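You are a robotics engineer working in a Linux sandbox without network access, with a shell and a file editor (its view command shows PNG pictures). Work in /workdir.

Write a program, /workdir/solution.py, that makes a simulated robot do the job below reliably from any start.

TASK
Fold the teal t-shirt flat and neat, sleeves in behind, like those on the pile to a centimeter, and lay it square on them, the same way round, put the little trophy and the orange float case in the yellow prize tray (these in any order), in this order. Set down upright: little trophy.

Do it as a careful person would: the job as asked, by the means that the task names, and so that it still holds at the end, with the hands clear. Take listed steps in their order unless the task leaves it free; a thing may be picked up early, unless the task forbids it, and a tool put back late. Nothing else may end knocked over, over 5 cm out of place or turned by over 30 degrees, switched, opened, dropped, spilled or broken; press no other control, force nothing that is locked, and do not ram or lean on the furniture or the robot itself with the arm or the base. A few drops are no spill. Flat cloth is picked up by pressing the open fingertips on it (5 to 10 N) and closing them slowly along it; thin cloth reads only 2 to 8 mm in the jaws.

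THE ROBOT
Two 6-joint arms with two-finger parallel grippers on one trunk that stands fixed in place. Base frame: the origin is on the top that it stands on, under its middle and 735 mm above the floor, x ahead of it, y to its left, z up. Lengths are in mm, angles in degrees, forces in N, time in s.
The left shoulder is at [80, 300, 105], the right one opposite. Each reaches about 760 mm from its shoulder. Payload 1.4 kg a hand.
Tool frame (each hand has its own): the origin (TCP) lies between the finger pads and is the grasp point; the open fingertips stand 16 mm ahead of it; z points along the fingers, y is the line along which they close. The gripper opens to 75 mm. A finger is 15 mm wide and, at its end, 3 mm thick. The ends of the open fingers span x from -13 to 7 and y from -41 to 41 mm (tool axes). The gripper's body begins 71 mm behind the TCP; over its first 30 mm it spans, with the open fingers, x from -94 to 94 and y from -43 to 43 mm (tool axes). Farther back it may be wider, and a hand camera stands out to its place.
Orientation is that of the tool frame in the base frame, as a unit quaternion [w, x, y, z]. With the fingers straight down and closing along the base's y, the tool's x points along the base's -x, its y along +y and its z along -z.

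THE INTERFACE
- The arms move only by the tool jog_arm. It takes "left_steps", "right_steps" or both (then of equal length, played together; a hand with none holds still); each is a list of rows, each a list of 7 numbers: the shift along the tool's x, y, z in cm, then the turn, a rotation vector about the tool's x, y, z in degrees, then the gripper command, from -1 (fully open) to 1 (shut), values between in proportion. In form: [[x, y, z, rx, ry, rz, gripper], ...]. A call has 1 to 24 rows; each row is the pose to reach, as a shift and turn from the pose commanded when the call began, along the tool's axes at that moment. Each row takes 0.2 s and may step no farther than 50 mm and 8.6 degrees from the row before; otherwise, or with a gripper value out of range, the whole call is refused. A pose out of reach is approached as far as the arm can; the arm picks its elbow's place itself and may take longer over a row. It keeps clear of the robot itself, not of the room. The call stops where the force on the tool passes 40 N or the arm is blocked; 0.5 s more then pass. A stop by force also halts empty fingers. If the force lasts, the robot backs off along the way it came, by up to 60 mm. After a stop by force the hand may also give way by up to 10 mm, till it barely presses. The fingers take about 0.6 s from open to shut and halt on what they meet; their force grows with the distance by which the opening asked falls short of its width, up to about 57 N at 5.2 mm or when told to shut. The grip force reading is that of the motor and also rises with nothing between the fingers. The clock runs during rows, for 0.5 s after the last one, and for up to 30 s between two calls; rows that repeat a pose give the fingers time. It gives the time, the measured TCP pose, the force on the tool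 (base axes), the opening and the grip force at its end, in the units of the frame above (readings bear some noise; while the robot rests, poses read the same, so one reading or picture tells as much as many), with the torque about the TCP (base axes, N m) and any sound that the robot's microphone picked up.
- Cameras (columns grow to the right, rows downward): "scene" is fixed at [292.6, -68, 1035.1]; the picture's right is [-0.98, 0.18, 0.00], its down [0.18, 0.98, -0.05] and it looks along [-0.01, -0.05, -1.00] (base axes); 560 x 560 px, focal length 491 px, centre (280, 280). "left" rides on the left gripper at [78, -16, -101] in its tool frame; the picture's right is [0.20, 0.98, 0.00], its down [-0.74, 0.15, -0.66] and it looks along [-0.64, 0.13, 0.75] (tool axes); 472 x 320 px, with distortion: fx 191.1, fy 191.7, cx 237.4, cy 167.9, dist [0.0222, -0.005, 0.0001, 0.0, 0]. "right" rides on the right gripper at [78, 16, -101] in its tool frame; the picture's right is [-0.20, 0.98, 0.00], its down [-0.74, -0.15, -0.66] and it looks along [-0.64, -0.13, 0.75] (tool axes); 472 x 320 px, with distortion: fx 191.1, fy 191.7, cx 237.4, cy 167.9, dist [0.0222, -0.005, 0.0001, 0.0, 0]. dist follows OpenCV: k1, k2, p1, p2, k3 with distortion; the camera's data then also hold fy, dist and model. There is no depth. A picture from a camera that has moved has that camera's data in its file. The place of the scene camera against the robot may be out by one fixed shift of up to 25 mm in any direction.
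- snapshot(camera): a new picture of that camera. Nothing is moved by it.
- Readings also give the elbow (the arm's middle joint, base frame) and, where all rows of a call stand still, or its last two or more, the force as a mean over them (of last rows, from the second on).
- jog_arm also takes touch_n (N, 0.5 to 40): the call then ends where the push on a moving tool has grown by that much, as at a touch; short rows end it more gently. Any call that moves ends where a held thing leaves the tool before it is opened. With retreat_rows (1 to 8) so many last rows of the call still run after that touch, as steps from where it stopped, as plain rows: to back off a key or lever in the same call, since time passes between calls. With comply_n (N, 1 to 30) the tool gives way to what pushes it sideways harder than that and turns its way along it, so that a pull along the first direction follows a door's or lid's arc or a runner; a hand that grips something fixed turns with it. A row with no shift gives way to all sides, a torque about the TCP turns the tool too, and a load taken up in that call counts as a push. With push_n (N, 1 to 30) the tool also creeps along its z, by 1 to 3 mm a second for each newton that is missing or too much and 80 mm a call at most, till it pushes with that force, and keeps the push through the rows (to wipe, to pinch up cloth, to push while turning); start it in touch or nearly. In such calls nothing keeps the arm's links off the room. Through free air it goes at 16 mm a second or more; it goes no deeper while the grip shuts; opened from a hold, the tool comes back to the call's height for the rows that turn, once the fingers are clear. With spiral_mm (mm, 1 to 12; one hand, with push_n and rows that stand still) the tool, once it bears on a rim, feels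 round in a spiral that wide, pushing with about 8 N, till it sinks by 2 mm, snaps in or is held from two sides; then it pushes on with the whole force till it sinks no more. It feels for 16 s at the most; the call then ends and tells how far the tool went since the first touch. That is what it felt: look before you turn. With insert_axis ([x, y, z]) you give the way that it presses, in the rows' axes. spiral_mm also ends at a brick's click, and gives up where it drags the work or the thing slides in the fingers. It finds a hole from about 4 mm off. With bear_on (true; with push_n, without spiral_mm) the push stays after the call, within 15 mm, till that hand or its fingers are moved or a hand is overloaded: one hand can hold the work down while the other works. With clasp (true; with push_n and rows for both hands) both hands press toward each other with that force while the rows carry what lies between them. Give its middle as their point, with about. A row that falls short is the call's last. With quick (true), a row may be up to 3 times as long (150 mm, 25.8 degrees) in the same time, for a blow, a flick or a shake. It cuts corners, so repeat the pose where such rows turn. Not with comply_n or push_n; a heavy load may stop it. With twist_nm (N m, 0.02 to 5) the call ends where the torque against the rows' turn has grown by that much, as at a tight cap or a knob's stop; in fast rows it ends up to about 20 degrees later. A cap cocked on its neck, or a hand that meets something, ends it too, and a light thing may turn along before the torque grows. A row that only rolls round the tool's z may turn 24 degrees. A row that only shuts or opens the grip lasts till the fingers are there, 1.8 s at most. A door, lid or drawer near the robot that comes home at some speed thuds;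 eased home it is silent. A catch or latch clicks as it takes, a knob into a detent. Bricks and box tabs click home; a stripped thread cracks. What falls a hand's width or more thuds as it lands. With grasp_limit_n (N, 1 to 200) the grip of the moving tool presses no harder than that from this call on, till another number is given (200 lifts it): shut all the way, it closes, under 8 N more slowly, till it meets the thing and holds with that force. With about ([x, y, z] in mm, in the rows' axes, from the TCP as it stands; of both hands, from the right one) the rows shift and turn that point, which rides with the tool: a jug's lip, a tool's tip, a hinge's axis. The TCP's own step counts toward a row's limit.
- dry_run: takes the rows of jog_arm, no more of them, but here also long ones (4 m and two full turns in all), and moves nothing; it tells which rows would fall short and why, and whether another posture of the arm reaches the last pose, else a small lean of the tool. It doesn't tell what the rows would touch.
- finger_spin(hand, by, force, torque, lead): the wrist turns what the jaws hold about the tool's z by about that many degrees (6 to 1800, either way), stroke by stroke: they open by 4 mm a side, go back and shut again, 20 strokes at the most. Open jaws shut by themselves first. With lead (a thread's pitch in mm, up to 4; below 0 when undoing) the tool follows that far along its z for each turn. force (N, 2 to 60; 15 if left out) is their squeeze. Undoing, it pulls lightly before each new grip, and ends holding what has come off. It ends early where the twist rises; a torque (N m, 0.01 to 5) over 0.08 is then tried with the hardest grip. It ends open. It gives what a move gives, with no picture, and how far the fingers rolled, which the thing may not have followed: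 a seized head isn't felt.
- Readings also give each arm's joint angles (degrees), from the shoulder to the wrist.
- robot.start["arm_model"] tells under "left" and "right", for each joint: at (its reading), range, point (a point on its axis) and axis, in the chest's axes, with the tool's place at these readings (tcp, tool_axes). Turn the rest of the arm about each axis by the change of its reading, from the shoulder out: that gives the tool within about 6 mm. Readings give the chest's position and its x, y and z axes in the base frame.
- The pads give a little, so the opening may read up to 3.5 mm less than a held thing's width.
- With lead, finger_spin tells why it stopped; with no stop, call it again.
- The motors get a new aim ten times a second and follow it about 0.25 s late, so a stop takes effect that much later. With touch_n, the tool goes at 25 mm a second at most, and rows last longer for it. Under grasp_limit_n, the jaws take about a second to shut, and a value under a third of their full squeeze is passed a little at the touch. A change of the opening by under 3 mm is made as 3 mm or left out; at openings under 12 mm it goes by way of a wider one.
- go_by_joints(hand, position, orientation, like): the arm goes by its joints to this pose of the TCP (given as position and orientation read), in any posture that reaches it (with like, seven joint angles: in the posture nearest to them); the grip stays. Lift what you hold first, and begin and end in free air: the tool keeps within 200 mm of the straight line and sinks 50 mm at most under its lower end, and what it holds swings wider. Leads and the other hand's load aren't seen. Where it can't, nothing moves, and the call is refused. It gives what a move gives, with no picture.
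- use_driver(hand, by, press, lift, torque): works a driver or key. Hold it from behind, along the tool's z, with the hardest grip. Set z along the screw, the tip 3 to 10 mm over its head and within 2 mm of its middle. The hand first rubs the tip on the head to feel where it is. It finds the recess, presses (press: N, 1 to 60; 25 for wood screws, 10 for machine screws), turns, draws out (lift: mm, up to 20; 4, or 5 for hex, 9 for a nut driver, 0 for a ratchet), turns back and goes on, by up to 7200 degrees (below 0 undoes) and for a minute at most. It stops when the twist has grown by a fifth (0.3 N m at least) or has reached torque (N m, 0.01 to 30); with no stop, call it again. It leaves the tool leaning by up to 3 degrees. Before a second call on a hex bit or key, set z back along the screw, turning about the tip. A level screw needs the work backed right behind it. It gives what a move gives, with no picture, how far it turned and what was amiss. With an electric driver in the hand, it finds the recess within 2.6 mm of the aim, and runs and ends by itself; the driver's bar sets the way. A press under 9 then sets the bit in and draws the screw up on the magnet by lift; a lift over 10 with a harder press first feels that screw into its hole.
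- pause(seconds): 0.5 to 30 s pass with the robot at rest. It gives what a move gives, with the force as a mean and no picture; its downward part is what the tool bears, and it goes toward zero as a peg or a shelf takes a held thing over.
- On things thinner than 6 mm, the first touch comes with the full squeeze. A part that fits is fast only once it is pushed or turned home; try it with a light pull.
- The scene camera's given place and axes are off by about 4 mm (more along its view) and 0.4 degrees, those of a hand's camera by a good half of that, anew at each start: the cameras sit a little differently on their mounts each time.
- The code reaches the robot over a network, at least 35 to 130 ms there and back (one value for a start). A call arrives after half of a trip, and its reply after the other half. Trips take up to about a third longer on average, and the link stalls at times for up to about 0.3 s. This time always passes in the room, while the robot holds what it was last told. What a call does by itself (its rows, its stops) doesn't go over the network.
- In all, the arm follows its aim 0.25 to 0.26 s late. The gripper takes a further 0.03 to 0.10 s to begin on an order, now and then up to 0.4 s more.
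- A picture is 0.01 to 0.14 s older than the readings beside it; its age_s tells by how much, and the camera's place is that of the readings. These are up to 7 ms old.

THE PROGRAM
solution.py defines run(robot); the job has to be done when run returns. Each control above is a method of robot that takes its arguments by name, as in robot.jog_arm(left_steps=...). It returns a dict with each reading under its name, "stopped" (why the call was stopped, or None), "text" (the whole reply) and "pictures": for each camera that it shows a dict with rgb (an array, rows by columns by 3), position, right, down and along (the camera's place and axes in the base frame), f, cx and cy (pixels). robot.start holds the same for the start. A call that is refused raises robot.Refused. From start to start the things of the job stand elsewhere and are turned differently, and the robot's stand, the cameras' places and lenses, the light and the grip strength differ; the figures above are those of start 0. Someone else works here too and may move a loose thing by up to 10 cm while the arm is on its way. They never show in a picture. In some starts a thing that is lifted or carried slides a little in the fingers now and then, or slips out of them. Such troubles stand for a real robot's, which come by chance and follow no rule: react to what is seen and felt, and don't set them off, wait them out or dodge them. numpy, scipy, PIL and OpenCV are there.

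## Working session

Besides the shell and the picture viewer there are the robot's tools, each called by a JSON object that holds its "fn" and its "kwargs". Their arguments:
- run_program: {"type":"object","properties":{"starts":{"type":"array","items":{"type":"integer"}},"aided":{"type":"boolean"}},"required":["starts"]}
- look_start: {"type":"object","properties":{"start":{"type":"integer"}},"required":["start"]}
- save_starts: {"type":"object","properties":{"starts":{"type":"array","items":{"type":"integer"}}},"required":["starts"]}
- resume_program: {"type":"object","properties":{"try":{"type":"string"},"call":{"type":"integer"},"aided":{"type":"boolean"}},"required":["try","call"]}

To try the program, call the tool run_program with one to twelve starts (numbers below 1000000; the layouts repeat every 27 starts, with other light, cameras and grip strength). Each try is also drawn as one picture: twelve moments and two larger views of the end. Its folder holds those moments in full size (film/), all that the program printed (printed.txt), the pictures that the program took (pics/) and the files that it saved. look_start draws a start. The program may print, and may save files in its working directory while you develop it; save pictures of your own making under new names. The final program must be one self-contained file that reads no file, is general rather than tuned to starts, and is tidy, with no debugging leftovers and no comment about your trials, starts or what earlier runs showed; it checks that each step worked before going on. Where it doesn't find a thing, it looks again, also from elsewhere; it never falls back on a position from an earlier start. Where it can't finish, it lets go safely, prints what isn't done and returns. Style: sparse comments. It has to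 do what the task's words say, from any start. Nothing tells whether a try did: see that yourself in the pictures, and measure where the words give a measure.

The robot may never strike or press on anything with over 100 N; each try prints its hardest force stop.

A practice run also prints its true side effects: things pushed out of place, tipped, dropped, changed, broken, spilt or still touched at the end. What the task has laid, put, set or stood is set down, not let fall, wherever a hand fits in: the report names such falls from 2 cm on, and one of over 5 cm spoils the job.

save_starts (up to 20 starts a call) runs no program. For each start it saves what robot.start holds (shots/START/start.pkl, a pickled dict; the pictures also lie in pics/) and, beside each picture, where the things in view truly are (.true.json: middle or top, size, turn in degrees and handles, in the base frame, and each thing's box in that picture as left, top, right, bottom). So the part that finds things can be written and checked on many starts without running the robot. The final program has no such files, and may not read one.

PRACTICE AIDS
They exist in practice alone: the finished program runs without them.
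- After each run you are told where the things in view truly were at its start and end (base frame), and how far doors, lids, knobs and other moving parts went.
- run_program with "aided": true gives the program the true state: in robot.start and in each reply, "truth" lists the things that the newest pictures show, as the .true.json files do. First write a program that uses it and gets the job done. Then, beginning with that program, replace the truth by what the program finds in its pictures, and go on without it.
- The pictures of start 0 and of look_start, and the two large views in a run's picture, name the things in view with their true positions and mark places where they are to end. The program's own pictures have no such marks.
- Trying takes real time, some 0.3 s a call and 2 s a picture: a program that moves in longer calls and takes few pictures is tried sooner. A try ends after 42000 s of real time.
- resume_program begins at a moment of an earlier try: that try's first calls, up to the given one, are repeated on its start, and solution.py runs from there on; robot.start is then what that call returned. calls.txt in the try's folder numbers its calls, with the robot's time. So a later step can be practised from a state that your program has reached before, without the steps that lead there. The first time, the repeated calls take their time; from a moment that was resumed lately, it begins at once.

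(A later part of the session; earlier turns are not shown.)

```bash
cd /workdir; for d in runs/066_*; do echo "$(basename $d | cut -c10-) $(grep -E 'CORN (size|beyond|hand)' $d/log.txt | cut -d' ' -f3- | cut -c1-33 | tr '\n' ' ') $(grep 'CORN laid' $d/log.txt | sed 's/.*top/top/')"; done; python3 dev/f2.py 066 2>&1 | cut -c1-200 | tail -12
```

```text
124 size [226.7 178.1] hand [ 4.8 52.8] 54.0869539335773 beyond [-6.8  4.5 -9.5 -1.5]  top 84.0 pile [-3.2  3.7] 3
205 size [227.7 175.3] hand [ 3.8 45.4] 48.0700039201873 beyond [-8.9  1.  -9.4 -0.2]  top 79.0 pile [-1.1  3.2] 2
212 size [228.7 183.5] hand [ 3.6 62.8] 64.6041549364621 beyond [-2.6  0.8  0.5 -1.4]  top 78.0 pile [-0.2  2.6] 1
259 size [228.8 186.1] hand [ 4.6 60.5] 63.0235789595366 beyond [-4.4  2.9 -4.2 -1.1]  top 78.0 pile [-2.2  3.2] 1
294 size [230.2 190.4] hand [ 5.5 65.7] 66.9018419410566 beyond [-3.9  5.7 -1.9  1.8]  top 78.0 pile [0.  3.3] 1
367 size [231.  188.5] hand [ 4.2 65.5] 65.7782760035873 beyond [-9.  -1.2 -5.5  2.3]  top 73.0 pile [-4.5  4.4] 2
637  
664 size [232.6 182.5] hand [ 4.9 60.2] 61.1355974065804 beyond [-7.1 -0.6 -2.2  0.8]  top 75.0 pile [-1.4  4.8] 2
671 size [228.3 181.3] hand [ 4.7 58.5] 60.5076122418386 beyond [-2.4  2.2 -0.1 -1.6]  top 76.0 pile [0.8 1.7] 0
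672 size [228.2 188.5] hand [ 7.1 64.4] 64.5512510188630 beyond [ 2.1  1.5  3.8 -6.7]  top 77.0 pile [1.8 5.1] 2
691 size [227.7 187.5] hand [ 3.7 57.2] 58.7599198132218 beyond [-2.  -0.7 -2.1  2.1]  top 76.0 pile [-3.9  4.2] 2
66_start124 s 1 e 38 ov nan sl  7, -6,-0.2 top 23 | s-1 e 38 ov nan sl 22,-19, 2.9 top 41 W [170.  nan 158. 153.] pk 43.0
66_start205 s 1 e 37 ov nan sl  5,-12, 0.2 top 22 | s-1 e 45 ov nan sl 21,-26, 5.5 top 26 W [173. 176. 170. 160.] pk 35.0
66_start212 s 1 e 38 ov nan sl  3, -7,-0.7 top 21 | s-1 e 30 ov nan sl 16,-16, 3.8 top 32 W [172. 165. 165. 164.] pk 38.0
66_start259 s 1 e 40 ov nan sl 10, -6,-1.9 top 31 | s-1 e 32 ov nan sl 16,-23, 5.1 top 29 W [173. 178. 180. 181.] pk 31.0
66_start294 s 1 e 43 ov nan sl 11,-11,-1.3 top 27 | s-1 e 31 ov  -3 sl 14,-21, 4.1 top 24 W [180. 183. 187. 188.] pk 32.0
66_start367 s 1 e 39 ov nan sl  8,-10, 0.7 top 21 | s-1 e 33 ov nan sl 10,-10, 0.6 top 23 W [171. 178. 182. 180.] pk 34.0
66_start664 s 1 e 42 ov  -4 sl  5, -7,-0.3 top 22 | s-1 e 32 ov nan sl  4, -8,-0.4 top 26 W [173. 174. 173. 169.] pk 31.0
66_start671 s 1 e 39 ov nan sl  4, -6,-0.2 top 27 | s-1 e 44 ov   8 sl  5,-12, 2.5 top 25 W [174. 174. 171. 168.] pk 33.0
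66_start672 s 1 e 39 ov   2 sl  8,-10, 0.6 top 20 | s-1 e 30 ov  11 sl 16,-16, 3.8 top 25 W [179. 183. 181. 174.] pk 31.0
66_start691 s 1 e 38 ov   2 sl  5, -3,-0.9 top 22 | s-1 e 30 ov nan sl 14,-12, 1.9 top 25 W [178. 179. 175. 168.] pk 30.0
```

```bash
cd /workdir; ls; ls dev dev/src; wc -l dev/src/*; cat dev/src/e_fold.py
```

```text
dev
pics
runs
shots
solution.py
start0
dev:
base.py
build.py
cal0.py
cams.py
co.py
cs.py
d_find_old.txt
dbg.py
e1.py
e10.py
e11.py
e12.py
e13.py
e14.py
e15.py
e16.py
e17.py
e18.py
e19.py
e2.py
e20.py
e21.py
e22.py
e23.py
e24.py
e3.py
e30.py
e31.py
e4.py
e5.py
e6.py
e7.py
e8.py
e9.py
f.sh
f2.py
f3.py
fake.py
fin.sh
final_056.py
h2.py
held.py
hl.py
it.py
kin.py
lib.py
m0.png
m1.png
m2.png
mont.py
mot.py
o.png
o2.png
ol.py
pk.py
pk2.py
pl.py
pnp.pkl
pv.py
sh.py
sl.py
src
src_045
src_052
src_056
sv.py
t1.py
t10.py
t2.py
t3.py
t4.py
t5.py
t6.py
t7.py
t8.py
t9.py
tl.py
tmpl.py
tr.py
variants.txt
view.py
vis.py
vw.py
x.sh
y.sh
z.sh
zz.py

dev/src:
a_kin.py
b_view.py
c_bot.py
d_find.py
e_fold.py
f_stack.py
g_main.py
  176 dev/src/a_kin.py
  254 dev/src/b_view.py
  249 dev/src/c_bot.py
  278 dev/src/d_find.py
  313 dev/src/e_fold.py
  160 dev/src/f_stack.py
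  266 dev/src/g_main.py
 1696 total


EDGE, NORMAL = edge_points(OUTLINE, 6)
SLEEVE_TIP, HEM_CORNER = HALF[8], HALF[11]
HALF_STRIP, FOLD_Z = 86.0, (5, 8)
# For the sleeve and the hem of a side: the heights of their way and of its end, and where the first and the second side is bent.
FLAP_TOP, FLAP_END, FLAP_LINES = (95, 48), (22, 24), np.array([(94.5, 84.5), (97.5, 80.5)])
# A side is first laid this much short, and then drawn in by what the picture shows.
SHORT = np.array([12, 18])
STRIP_LOOKS = (55, 0, 180), (160, 0, 0), (310, 0, 0)

# Where the open fingers come down, their axes and opening, their way while closing, and the way farther into the cloth.
Pinch = namedtuple('Pinch', 'xy R gap shift deeper')


def hover(bot, aims):
    """Brings the fingertips exactly over their places on the cloth."""
    for arm, aim in aims.items():
        if np.linalg.norm(arm.aim.tip - aim.tip) > 60:
            bot.travel(arm, aim.tip + 65 * Z, aim.R)
    for height in (34, 22, 17):
        bot.move({arm: [aim.shifted(height * Z)] for arm, aim in aims.items()})
        if bot.trim(aims) < 2 and height < 30:
            break


def touch_down(bot, aims):
    hover(bot, aims)
    bot.move({arm: [aim.shifted(6 * Z), aim.but(press=2.5)] for arm, aim in aims.items()})
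    for arm in aims:
        arm.aim = arm.aim.but(tip=with_z(arm.aim.tip, bot.where(arm)[0][2]))


def rise(bot, arms, height=55):
    bot.move({arm: [arm.aim.shifted(z * Z, press=0) for z in (2, 18, height)] for arm in arms})


def slide(bot, pose, goal, spots, z):
    """Presses lightly on the cloth at each arm's spot and slides it to the goal."""
    aims, ways = {}, {}
    for arm, uv in spots.items():
        for farther in range(0, 100, 10):
            a, b = (with_z(placed(at, np.add(uv, [farther, 0])), z) for at in (pose, goal))
            far = max((a, b), key=arm.distance)
            aims[arm] = Aim(a, upright(arm, far + 20 * Z, roll=-0.6 * bearing(far[:2] - arm.base) * (uv[0] < 150)), 30, 0)
            if not any(arm.cramped(tip, aims[arm].R) for tip in (a, b)):
                break
        ways[arm] = (b - a) * (1 + 7 / (np.linalg.norm(b - a) + 3))
    touch_down(bot, aims)
    bot.move({arm: [arm.aim.but(press=3.5), arm.aim.shifted(way, press=3.5)] for arm, way in ways.items()}, step=20)
    rise(bot, spots)
    bot.park(*spots)


def shut(bot, ways):
    """Closes the fingers on cloth; a layer that springs out of them ends the call early, and the rest follows."""
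    try:
        bot.move(ways)
    except Slip:
        bot.move({arm: way[-2:] for arm, way in ways.items()})


def shut_along(bot, shifts, press):
    k = int(max(arm.aim.gap for arm in shifts) / 7)
    shut(bot, {arm: [arm.aim.shifted(with_z(shift, 0) * i / k, gap=arm.aim.gap * (1 - i / k), press=press) for i in [*range(k + 1), k]]
               for arm, shift in shifts.items()})


def pinch(bot, pinches, z=0.0, least=0.9):
    """Pinches up the cloth with each hand, and tells where its two fingertips came down."""
    touched, left = {}, pinches
    for attempt in range(4):
        touch_down(bot, {arm: Aim(with_z(p.xy + 5 * attempt * p.deeper, z), p.R, p.gap, 0) for arm, p in left.items()})
        for arm, p in left.items():
            tip, R = bot.where(arm)
            touched[arm] = tip[:2] + np.outer([1, -1], R[:2, 1]) * p.gap / 2
        shut_along(bot, {arm: p.shift for arm, p in left.items()}, 6 + attempt)
        log('gaps', [bot.opening(a) for a in left])  #D
        left = {arm: p for arm, p in left.items() if bot.opening(arm) < least}
        if not left:
            return touched
        for arm in left: peek(bot, arm, 'miss')  #D
        bot.move({arm: [arm.aim.shifted(3 * Z, gap=p.gap, press=0), arm.aim.shifted(25 * Z, gap=p.gap, press=0)] for arm, p in left.items()})
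    raise Trouble('the cloth could not be pinched up')


def check_held(bot, arms):
    if any(bot.opening(arm) < 0.4 for arm in arms):
        raise Slip('the cloth slipped out of the fingers')


def let_go(bot, ways, gap):
    """Opens the hands and draws them out along their ways, which strokes the pinched cloth flat."""
    bot.move({arm: [arm.aim.shifted(with_z(way * share, z), gap=gap) for share, z in ((0, 1), (0, 2), (1, 7), (1, 25), (1, 60))]
              for arm, way in ways.items()}, step=30)
    views = [bot.look(arm) for arm in ways]
    bot.park(*ways)
    return views


class Shirt:
    """The t-shirt on the table: its pose, and those of its edges that lie still."""

    def __init__(self, pose):
        self.pose, self.points, self.normals, self.heights = pose, EDGE, NORMAL, np.full((len(EDGE), 2), 3.0)
        self.half = {1: None, -1: None}

    def fit(self, views, guess):
        return fit_pose(views, guess, self.points, self.normals, self.heights.T)

    def track(self, bot, guess=None):
        """Finds the pose anew and gives the pictures; a hand looks too where the scene camera sees it badly."""
        guess, views = self.pose if guess is None else guess, [bot.scene()]
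        log('scene only', *(np.round(x, 2) for x in (self.fit(views, guess)[0], self.fit(views, guess)[1].mean())))  #D
        if bot.oblique or self.fit(views, guess)[1].mean() < 0.45:
            views += packet_views(bot, guess, 25, STRIP_LOOKS)
        self.pose, fitting = self.fit(views, guess)
        log('track', self.pose, round(fitting.mean(), 2))  #D
        if FAKE: self.pose, fitting = np.array(guess, float), np.ones(1)  #D
        if fitting.mean() < 0.25:
            raise Trouble('the t-shirt does not lie as it should')
        return views

    def follow(self, view):
        """Follows the cloth while the arms may hide it; tells whether enough of it was seen."""
        pose, fitting = self.fit([view], self.pose)
        across = fitting * self.normals[:, 1] ** 2
        log('track', pose, round(fitting.mean(), 2), round(across.sum(), 1), round(np.average(self.points[:, 0], weights=across + 1e-6)))  #D
        if FAKE: return False  #D
        if across.sum() < 4.5 or fitting.mean() < 0.09 + 0.006 * np.linalg.norm(pose[:2] - self.pose[:2]):
            return False
        middle = np.average(self.points[:, 0], weights=across)
        if middle < 60:
            # The collar alone tells little of the turn, so the hem is taken to have stayed.
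            angle = local(pose, placed(self.pose, [420, 0]))[1] / (420 - middle)
            pose = np.r_[placed(pose, [0, -middle * angle]), pose[2] + np.degrees(angle)]
        self.pose = pose
        return True

    def lift_side(self, side):
        still = self.points[:, 1] * side < 60
        self.points, self.normals, self.heights = self.points[still], self.normals[still], self.heights[still]

    def add_fold(self, views, side):
        us = np.arange(20.0, 426, 6)
        vs = side_line(views, self.pose, us, side * (HALF_STRIP + 4), FOLD_Z, 30)
        if FAKE: vs = us * 0 + side * 92  #D
        seen = np.isfinite(vs)
        log('fold', side, vs[::6])  #D
        if seen.mean() < 0.5:
            raise Trouble('a side did not fold in')
        self.points = np.vstack([self.points, np.c_[us, vs][seen]])
        self.normals = np.vstack([self.normals, np.tile([0, side], (seen.sum(), 1))])
        self.heights = np.vstack([self.heights, np.tile(FOLD_Z, (seen.sum(), 1))])
        self.half[side] = side * np.interp(np.arange(437), us[seen], vs[seen])


def folding_place(bot, shirt, side, things):
    """Where both hands reach a side of the t-shirt best, with the cloth clear of all else, and what that costs."""
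    arm, other = bot.arms[::side]
    edge = shirt.points[::2]
    best = np.inf, None
    for x in range(60, 140, 5):
        for y in range(-100, 101, 5):
            goal = np.array([x, y, 0.0])
            gap = clearance(placed(goal, edge), things)
            cost = (0.5 * max(0, other.distance(placed(goal, [424, 154 * side])) - 595) + 0.03 * np.linalg.norm(goal[:2] - shirt.pose[:2])
                    + max(0, 145 - arm.distance(placed(goal, SLEEVE_TIP * [1, side]))) + 2.5 * max(0, 14 - gap) + 0.05 * abs(y))
            if cost < best[0]:
                best = cost, goal
    return best


def excess_width(view, shirt, side, expected):
    """How much too far out the new fold lies, near the sleeve and near the hem."""
    us = np.arange(60, 390, 6)
    share = ramp(us, 110, 330)
    # The second fold makes up for the first, but a hem drawn in farther than usual gets a pleat.
    wanted = HALF_STRIP if shirt.half[-side] is None else HALF_STRIP + np.clip(HALF_STRIP - shirt.half[-side][us], 7 * (share - 1), 7)
    A = np.c_[1 - share, share]
    over = side * side_line([view], shirt.pose, us, side * (HALF_STRIP + 8), FOLD_Z, 30) - wanted - 3 * ramp(us, 200, 380) - A @ expected
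    seen = np.abs(np.nan_to_num(over, nan=99)) < 20
    log('over', (over + A @ expected)[::5])  #D
    A = np.vstack([A[seen] / 6, [[0.2, 0], [0, 0.2], [0.2, -0.2]]])
    return expected + np.linalg.lstsq(A, np.r_[over[seen] / 6, 0, 0, 0], rcond=None)[0]


def fold_side(bot, shirt, side):
    """Lays one side with its sleeve over the back: the near hand takes the sleeve, the far one the hem."""
    arm, other = hands = bot.arms[::side]
    second = shirt.half[-side] is not None

    def spot(u, v):
        return placed(shirt.pose, [u, v * side])

    def way(deg):
        return unit(shirt.pose[2] + deg * side)

    sleeve, hem = spot(*SLEEVE_TIP) - 9 * way(103), spot(*(HEM_CORNER - [14.5, 6]))
    touched = pinch(bot, {arm: Pinch(sleeve, upright(arm, with_z(sleeve, 20), closing=bearing(way(103))), 28, -14 * way(103), -way(103)),
                          other: Pinch(hem, leaning(other, with_z(hem, 10), bearing(way(105)), 38), 28, -14 * way(105), -way(45))})
    grips = np.array([min(side * local(shirt.pose, touched[hand])[:, 1]) for hand in hands])
    starts = [hand.aim.but(press=0) for hand in hands]
    begins = [local(shirt.pose, start.tip) * [1, side] for start in starts]
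    ends = 2 * FLAP_LINES[int(second)] - grips + SHORT
    if second:
        ends += 2 * np.clip([HALF_STRIP - shirt.half[-side][a:b].mean() for a, b in ((40, 180), (260, 400))], [-7, 0], 7)
    log('grips', grips, 'ends', ends)  #D
    shirt.lift_side(side)

    def at(k, t):
        """The hands rise and sink about as far as they advance, so that the cloth isn't pulled along the table."""
        (u, v), start = begins[k], starts[k]
        share = max(0, t - 0.18) / 0.82 if k else t
        gone, left = (v - ends[k]) * share, (v - ends[k]) * (1 - share)
        tip = with_z(spot(u, v - gone), min(start.tip[2] + 3 + 8 * min(1, 6 * t) + gone, FLAP_TOP[k], FLAP_END[k] + 0.9 * (left + 12)))
        return Aim(tip, start.R if k else tilted(arm, tip, rot(Z, -26 * side * t) @ start.R, 30 * min(1, t / 0.75)), 0, 0)

    def draw(ways):
        bot.move(dict(zip(hands, ways)), step=45)
        check_held(bot, hands)
        view = bot.scene()
        return view, shirt.follow(view)

    for attempt in range(2):
        for part in (range(6), range(6, 11), range(11, 15), range(15, 17)):
            view, sure = draw([[at(k, t / 16) for t in part] for k in (0, 1)])
        if attempt or not sure or excess_width(view, shirt, side, SHORT / 2)[1] > -5:
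            break
        # A fold that is too narrow already has a pleat in it, which opening it out again takes away.
        log('REDO'); keep(view, 'S_pleat'); peek(bot, other, 'pleat')  #D
        draw([[at(k, t / 16) for t in range(14, -1, -1)] + [at(k, 0).shifted(with_z(12 * way(90), 0)), at(k, 0)] for k in (0, 1)])
        keep(bot.scene(), 'S_open'); peek(bot, other, 'open')  #D
        ends[1] += 8
    for expected, most, blind in ((SHORT / 2, 26, 11), (0 * SHORT, 12, 4)):
        pulls = np.clip(1.8 * excess_width(view, shirt, side, expected), 0, most) if sure else np.full(2, blind)
        log('pulls', pulls)  #D
        if pulls.max() < 3 and not expected.any():
            break
        view, sure = draw([[hand.aim.but(tip=with_z(hand.aim.tip[:2] - pull * way(90), z))] for hand, pull, z in zip(hands, pulls, FLAP_END)])
    keep(view, 'S_held'); peek(bot, other, 'held'); log('held', np.array([local(shirt.pose, bot.where(h)[0])[1] * side for h in hands]))  #D

    def release(hand, z, length):
        low = hand.aim.but(tip=with_z(hand.aim.tip, z))
        return [low] + [low.shifted(with_z(-share * length * way(90), up), gap=18) for share, up in ((0, 0), (0, 0), (0.5, 0), (1, 2), (1, 20), (1, 60))]

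    bot.move({arm: release(arm, 22 if second else 17, 36), other: release(other, 15, 12)})
    close = bot.look(other)
    bot.park(*hands)
    views = shirt.track(bot)
    show(bot, 'flap', views[0]); keep(close, other.name[0] + '_flap')  #D
    shirt.add_fold(views + [close], side)
    return views


def shoulder(views, shirt, side):
    """The corner between a shoulder and the fold beside it; None if it isn't seen."""
    vs = np.arange(8.0, 76, 3)
    off = end_line(views, shirt.pose, -2, vs * side, -1, 3, 30) - np.interp(vs, HALF[:6, 1], HALF[:6, 0])
    vs = side_line(views, shirt.pose, np.arange(20.0, 50, 3), HALF_STRIP * side, FOLD_Z, 30)
    if FAKE: off, vs = np.zeros(9), np.full(9, 91 * side)  #D
    if min(np.isfinite(off).sum(), np.isfinite(vs).sum()) < 3:
        return None
    return np.array([9 + np.nanmedian(off), np.nanmedian(vs)])


def fold_in_half(bot, shirt, views):
    """Draws the shoulders low over the strip to its hem, so that the sleeves end inside and the front on top."""
    if any(shoulder(views, shirt, side) is None for side in (1, -1)):
        views = views + packet_views(bot, shirt.pose, 25, STRIP_LOOKS)
    yaw, pinches, corners = shirt.pose[2], {}, {arm: shoulder(views, shirt, arm.side) for arm in bot.arms}
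    for arm in bot.arms:
        if corners[arm] is None:
            raise Trouble('a shoulder of the t-shirt was not seen')
        out = unit(yaw + 132 * arm.side)
        pinches[arm] = Pinch(placed(shirt.pose, corners[arm]) - 10 * out, tool_axes(yaw - 138 * arm.side, 35), 38, -19 * out, -out)
    touched = pinch(bot, pinches, z=3, least=1.0)
    grips = {arm: max(local(shirt.pose, tips), key=lambda uv: uv[0]) for arm, tips in touched.items()}
    starts = {arm: local(shirt.pose, arm.aim.tip) for arm in grips}
    shoulders = np.mean([*corners.values()], 0)
    us = np.arange(240, 390)
    middle = np.polyval(np.polyfit(us, (shirt.half[1] - shirt.half[-1])[us] / 2, 1), 400)
    log('corners', *corners.values(), 'grips', *grips.values(), 'middle', middle)  #D

    def at(arm, share, z):
        u, v = starts[arm]
        u += (488 + 2 * (shoulders[0] - 9) - grips[arm][0] - u) * share
        v += 7 * arm.side * min(1, 4 * share) + (middle - shoulders[1]) * share
        return Aim(with_z(placed(shirt.pose, [u, v]), z), tool_axes(yaw - (138 - 96 * share) * arm.side, 35), 0, 0)

    bot.move({arm: [at(arm, *point) for point in ((0, 12), (0.05, 30), (0.22, 51), (0.46, 61), (0.7, 66), (0.89, 66))] for arm in grips})
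    check_held(bot, grips)
    bot.trim(grips)
    bot.move({arm: [at(arm, *point) for point in ((0.95, 56), (0.99, 40), (1, 20))] for arm in grips})
    show(bot, 'halfheld'); state('halfheld', shirt.pose)  #D
    let_go(bot, {arm: 22 * unit(yaw + 48 * arm.side) for arm in grips}, 22)
    show(bot, 'half'); state('half', shirt.pose)  #D
    return np.r_[placed(shirt.pose, [362 + shoulders[0], middle]), yaw + 180]


def fold(bot, shirt, things):
    """Folds the t-shirt on the table, and tells about where the packet lies."""
    first = min((1, -1), key=lambda side: folding_place(bot, shirt, side, things)[0] - 2 * side)
    for side in (first, -first):
        cost, goal = folding_place(bot, shirt, side, things)
        log('goal', goal, cost)  #D
        arm, other = bot.arms[::side]
        spots = {arm: (50, 125 * side), other: (50, -125 * side)} if side == first else {other: (70, -60 * side), arm: (330, -60 * side)}
        if np.linalg.norm(goal[:2] - shirt.pose[:2]) > 6:
            slide(bot, shirt.pose, goal, spots, 0 if side == first else 4)
            shirt.track(bot, goal)
        views = fold_side(bot, shirt, side)
    return fold_in_half(bot, shirt, views)
```

```bash
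cd /workdir; cat dev/src/c_bot.py
```

```text
TABLE_MIDDLE = np.array([300.0, 0, 0])
PARKED, STRETCHED = np.array([185.0, 485, 205]), np.array([345.0, 870, 135])


class Aim(namedtuple('Aim', 'tip R gap press')):
    """Where the fingertips are to be, the tool's axes, the opening and the downward push."""

    def but(self, **changes):
        return self._replace(**changes)

    def shifted(self, by, **changes):
        return self._replace(tip=self.tip + by, **changes)

    def toward(self, other, share):
        tip, gap, press = (a + (b - a) * share for a, b in zip((self.tip, self.gap, self.press), (other.tip, other.gap, other.press)))
        return Aim(tip, turn(turn_vector(other.R @ self.R.T) * share) @ self.R, gap, press)

    def rows_to(self, other, step, angle):
        return max(1, int(np.ceil(max(np.linalg.norm(other.tip - self.tip) / step, np.linalg.norm(turn_vector(other.R @ self.R.T)) / angle))))


def tilted(arm, tip, R, deg):
    outward = with_z(tip[:2] - arm.base, 0)
    return rot(np.cross(outward / np.linalg.norm(outward), Z), deg) @ R


def within_reach(arm, tip, R, margin=3.0):
    """The axes R, leaning outward as little as it takes to reach `tip`."""
    if arm.reaches(tip, R, margin):
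        return R
    for high in range(6, 67, 6):
        if arm.reaches(tip, tilted(arm, tip, R, high), margin):
            low = high - 6
            for _ in range(4):
                middle = (low + high) / 2
                low, high = (low, middle) if arm.reaches(tip, tilted(arm, tip, R, middle), margin) else (middle, high)
            return tilted(arm, tip, R, high)
    raise Trouble(f'the {arm.name} hand cannot reach {np.round(tip)}')


def upright(arm, tip, closing=None, roll=0.0, tilt=0.0):
    """The most upright axes that reach `tip`; `closing` is the bearing along which the fingers close."""
    heading = bearing(tip[:2] - arm.base)
    if closing is not None:
        roll = wrapped(closing - 90 - heading, 180)
    return within_reach(arm, tip, tool_axes(heading, tilt, roll), 4.0)


def leaning(arm, tip, closing, least=0):
    """Axes that close level along a bearing and lean outward no more than it takes to reach `tip`."""
    heading = bearing(tip[:2] - arm.base)
    heading += wrapped(closing - 90 - heading, 180)
    for tilt in range(least, 55, 2):
        if arm.reaches(tip, tool_axes(heading, tilt)):
            return tool_axes(heading, tilt)
    return upright(arm, tip)


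def step_row(arm, asked, aim):
    (p0, R0, _), (p, R, _) = arm.asked, asked
    return [*(R0.T @ (p - p0) / 10).tolist(), *turn_vector(R0.T @ R).tolist(), float(np.clip(1 - aim.gap / 37.5, -1, 1))]


class Bot:
    """The robot, moved by where its fingertips truly are to go."""

    def __init__(self, robot):
        self.robot = robot
        self.read = robot.start
        self.left, self.right = Arm(robot.start, 'left'), Arm(robot.start, 'right')
        self.arms = self.left, self.right
        self.scene_error = np.zeros(6)
        camera = View(robot.start['pictures']['scene'])
        self.oblique = camera.R[2, 2] > -0.82
        self.sightline = TABLE_MIDDLE + (camera.pos - TABLE_MIDDLE) * 300 / camera.pos[2]
        for arm in self.arms:
            self.adopt(arm, 75.0)

    def joints(self, arm):
        return np.array(self.read[arm.name + '_joint angles'])[Arm.JOINTS]

    def opening(self, arm):
        return self.read[arm.name + '_finger_gap']

    def reading(self, arm):
        return np.array(self.read[arm.name + '_position']), from_quat(self.read[arm.name + '_orientation'])

    def where(self, arm):
        p, R = self.reading(arm)
        e = arm.tool_error(self.joints(arm), p)
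        R = turn(e[3:]) @ R
        return p + e[:3] + R @ TIP, R

    def adopt(self, arm, gap):
        arm.asked = (*self.reading(arm), self.joints(arm))
        arm.aim, arm.trim = Aim(*self.where(arm), gap, 0.0), np.zeros(3)

    def travel(self, arm, tip, R):
        """A move through free air; it also sets the commanded pose anew."""
        tip = np.asarray(tip, float)
        R = within_reach(arm, tip, R)
        asked = arm.command_for(tip, R)
        like = np.zeros(7)
        like[Arm.JOINTS] = asked[2]
        try:
            self.read = self.robot.go_by_joints(hand=arm.name, position=asked[0].tolist(), orientation=to_quat(asked[1]), like=like.tolist())
        except self.robot.Refused:
            arm.trim = np.zeros(3)
            return self.move({arm: [Aim(tip, R, arm.aim.gap, 0.0)]})
        arm.asked, arm.aim, arm.trim = asked, Aim(tip, R, arm.aim.gap, 0.0), np.zeros(3)
        self.check([arm])

    def plan(self, arm, asked, last, aim, count, pace):
        """Rows from one aim to the next; None where they would be too long."""
        rows = []
        for k in range(1, count + 1):
            row = last.toward(aim, k / count)
            tip, before = row.tip + arm.trim, asked
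            asked = arm.command_for(tip, within_reach(arm, tip, row.R), asked[2], 1.0, row.press)
            if asked is None:
                raise Trouble(f'the {arm.name} hand cannot reach {np.round(tip)}')
            if np.linalg.norm(asked[0] - before[0]) > 49 * pace or np.linalg.norm(turn_vector(asked[1] @ before[1].T)) > 8.3 * pace:
                return None
            rows.append((asked, row))
        return rows

    def move(self, ways, step=40.0, **options):
        """Takes one arm or both through their lists of aims, in step."""
        plans = {arm: [(arm.asked, arm.aim)] for arm in ways}
        pace = 3 if options.get('quick') else 1
        for aims in zip(*ways.values()):
            least = max(plans[arm][-1][1].rows_to(aim, step * pace, 7.5 * pace) for arm, aim in zip(ways, aims))
            for count in range(least, least + 12):
                legs = [self.plan(arm, *plans[arm][-1], aim, count, pace) for arm, aim in zip(ways, aims)]
                if all(legs):
                    break
            else:
                raise Trouble('no smooth way was found for a move')
            for arm, leg in zip(ways, legs):
                plans[arm] += leg
        count = min(len(plan) for plan in plans.values())
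        for part in np.array_split(np.arange(1, count), -(-(count - 1) // 24)):
            for arm, plan in plans.items():
                options[arm.name + '_steps'] = [step_row(arm, *plan[k]) for k in part]
            self.read = self.robot.jog_arm(**options)
            for arm, plan in plans.items():
                arm.asked, arm.aim = plan[part[-1]]
            self.check(plans)

    def can_follow(self, arm, aims):
        """Asks the robot, without moving it, whether the arm could go through these aims."""
        asked, rows = arm.asked, []
        for aim in aims[::-1][::len(aims) // 24 + 1][::-1]:
            asked = arm.command_for(aim.tip + arm.trim, aim.R, asked[2], 1.0)
            if asked is None:
                return False
            rows.append(step_row(arm, asked, aim))
        return 'short' not in self.robot.dry_run(**{arm.name + '_steps': rows})['text']

    def check(self, arms):
        if self.read['stopped'] or 'out of reach' in self.read['text']:
            for arm in arms:
                self.adopt(arm, arm.aim.gap)
            why = self.read['stopped'] or 'out of reach'
            raise (Slip if 'left the tool' in why else Trouble)('a move was cut short: ' + why)

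    def trim(self, arms):
        """Takes up the sideways lag of the joints for the coming moves, and tells how large it was."""
        worst = 0.0
        for arm in arms:
            miss = with_z(self.where(arm)[0] - arm.aim.tip, 0)
            arm.trim = arm.trim - 0.8 * miss
            worst = max(worst, np.linalg.norm(miss))
        return worst

    def park(self, *arms):
        """The hand that is farther ahead goes first, since it swings away from the other."""
        for arm in sorted(arms, key=lambda arm: -arm.aim.tip[0]):
            self.travel(arm, PARKED * [1, arm.side, 1], tool_axes(55 * arm.side, 30))

    def snapshot(self, camera):
        return View(self.robot.snapshot(camera=camera)['pictures'][camera])

    def hide_fingers(self, view, arm, tcp, R):
        for side in (1, -1):
            view.hide((FINGER + [0, self.opening(arm) / 2, 0]) * [1, side, 1] @ R.T + tcp)

    def hide_arm(self, view, arm):
        joints = arm.forward(self.joints(arm))[2]
        for point in np.vstack([np.linspace(a, b, 12) for a, b in zip([with_z(arm.base, 30), *joints[1:]], joints[1:])]):
            radius = 48 * view.f[0] / max(100, (point - view.pos) @ view.R[:, 2])
            cv2.circle(view.free, np.round(view.project(point)).astype(int).tolist(), int(radius), 0, -1)
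        tip, R = self.where(arm)
        for part in HAND:
            view.hide((part - TIP) @ R.T + tip)
        self.hide_fingers(view, arm, tip - R @ TIP, R)

    def scene(self):
        """The scene camera's picture; a parked arm that stands in its way stretches aside for it."""
        aside = [arm for arm in self.arms if arm.distance(self.sightline) < 180 and np.allclose(arm.aim.tip, PARKED * [1, arm.side, 1])]
        for arm in aside:
            self.travel(arm, STRETCHED * [1, arm.side, 1], tool_axes(63 * arm.side, 60))
        view = self.snapshot('scene').moved(self.scene_error)
        for arm in self.arms:
            self.hide_arm(view, arm)
        self.park(*aside)
        return view

    def raw_look(self, arm):
        view = self.snapshot(arm.name)
        view.free[235:] = 0
        self.hide_fingers(view, arm, *self.reading(arm))
        return view

    def look(self, arm):
        view = self.raw_look(arm)
        return view.moved(arm.error_basis(self.joints(arm), view.pos) @ arm.errors)


def calibration_shots(bot, arm, shirt):
    shots = []
    for u, v, z, tilt, roll in [(170, 190, 95, 0, 0), (150, 150, 75, 0, -50), (130, 60, 70, 0, 0), (110, 0, 60, 0, 60),
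                                (130, -40, 60, 10, -50), (200, 80, 120, 15, 0), (270, 20, 50, 20, -30),
                                (260, 110, 50, 0, 40), (330, 130, 70, 30, 0), (230, 170, 95, 5, -20)]:
        tip = with_z(placed(shirt, [u, v * arm.side]), z)
        R = upright(arm, tip, roll=roll * arm.side, tilt=tilt)
        if R[2, 2] < -0.75:
            bot.travel(arm, tip, R)
            shots.append((bot.raw_look(arm), bot.joints(arm)))
    bot.park(arm)
    return shots


def calibrate(bot):
    """Learns the errors of the cameras and arms from the open shirt, and gives its pose."""
    bot.park(*bot.arms)
    for _ in range(3):
        bot.scene_error = np.zeros(6)
        bot.scene_error, shirt = calibrate_scene(bot.scene())
        shots = [calibration_shots(bot, arm, shirt) for arm in bot.arms]
        again, fitting = fit_pose([bot.scene()], shirt, *edge_points(OUTLINE, 6), CLOTH_Z)
        log('cal again', again - shirt, fitting.mean())  #D
        if FAKE: again, fitting = shirt, np.ones(1)  #D
        if fitting.mean() > 0.5 and np.abs(again - shirt).max() < 3:
            if min(calibrate_arm(arm, own, shirt) for arm, own in zip(bot.arms, shots)) >= 120:
                return shirt
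    raise Trouble("the hands' cameras saw too little of the open t-shirt")
```

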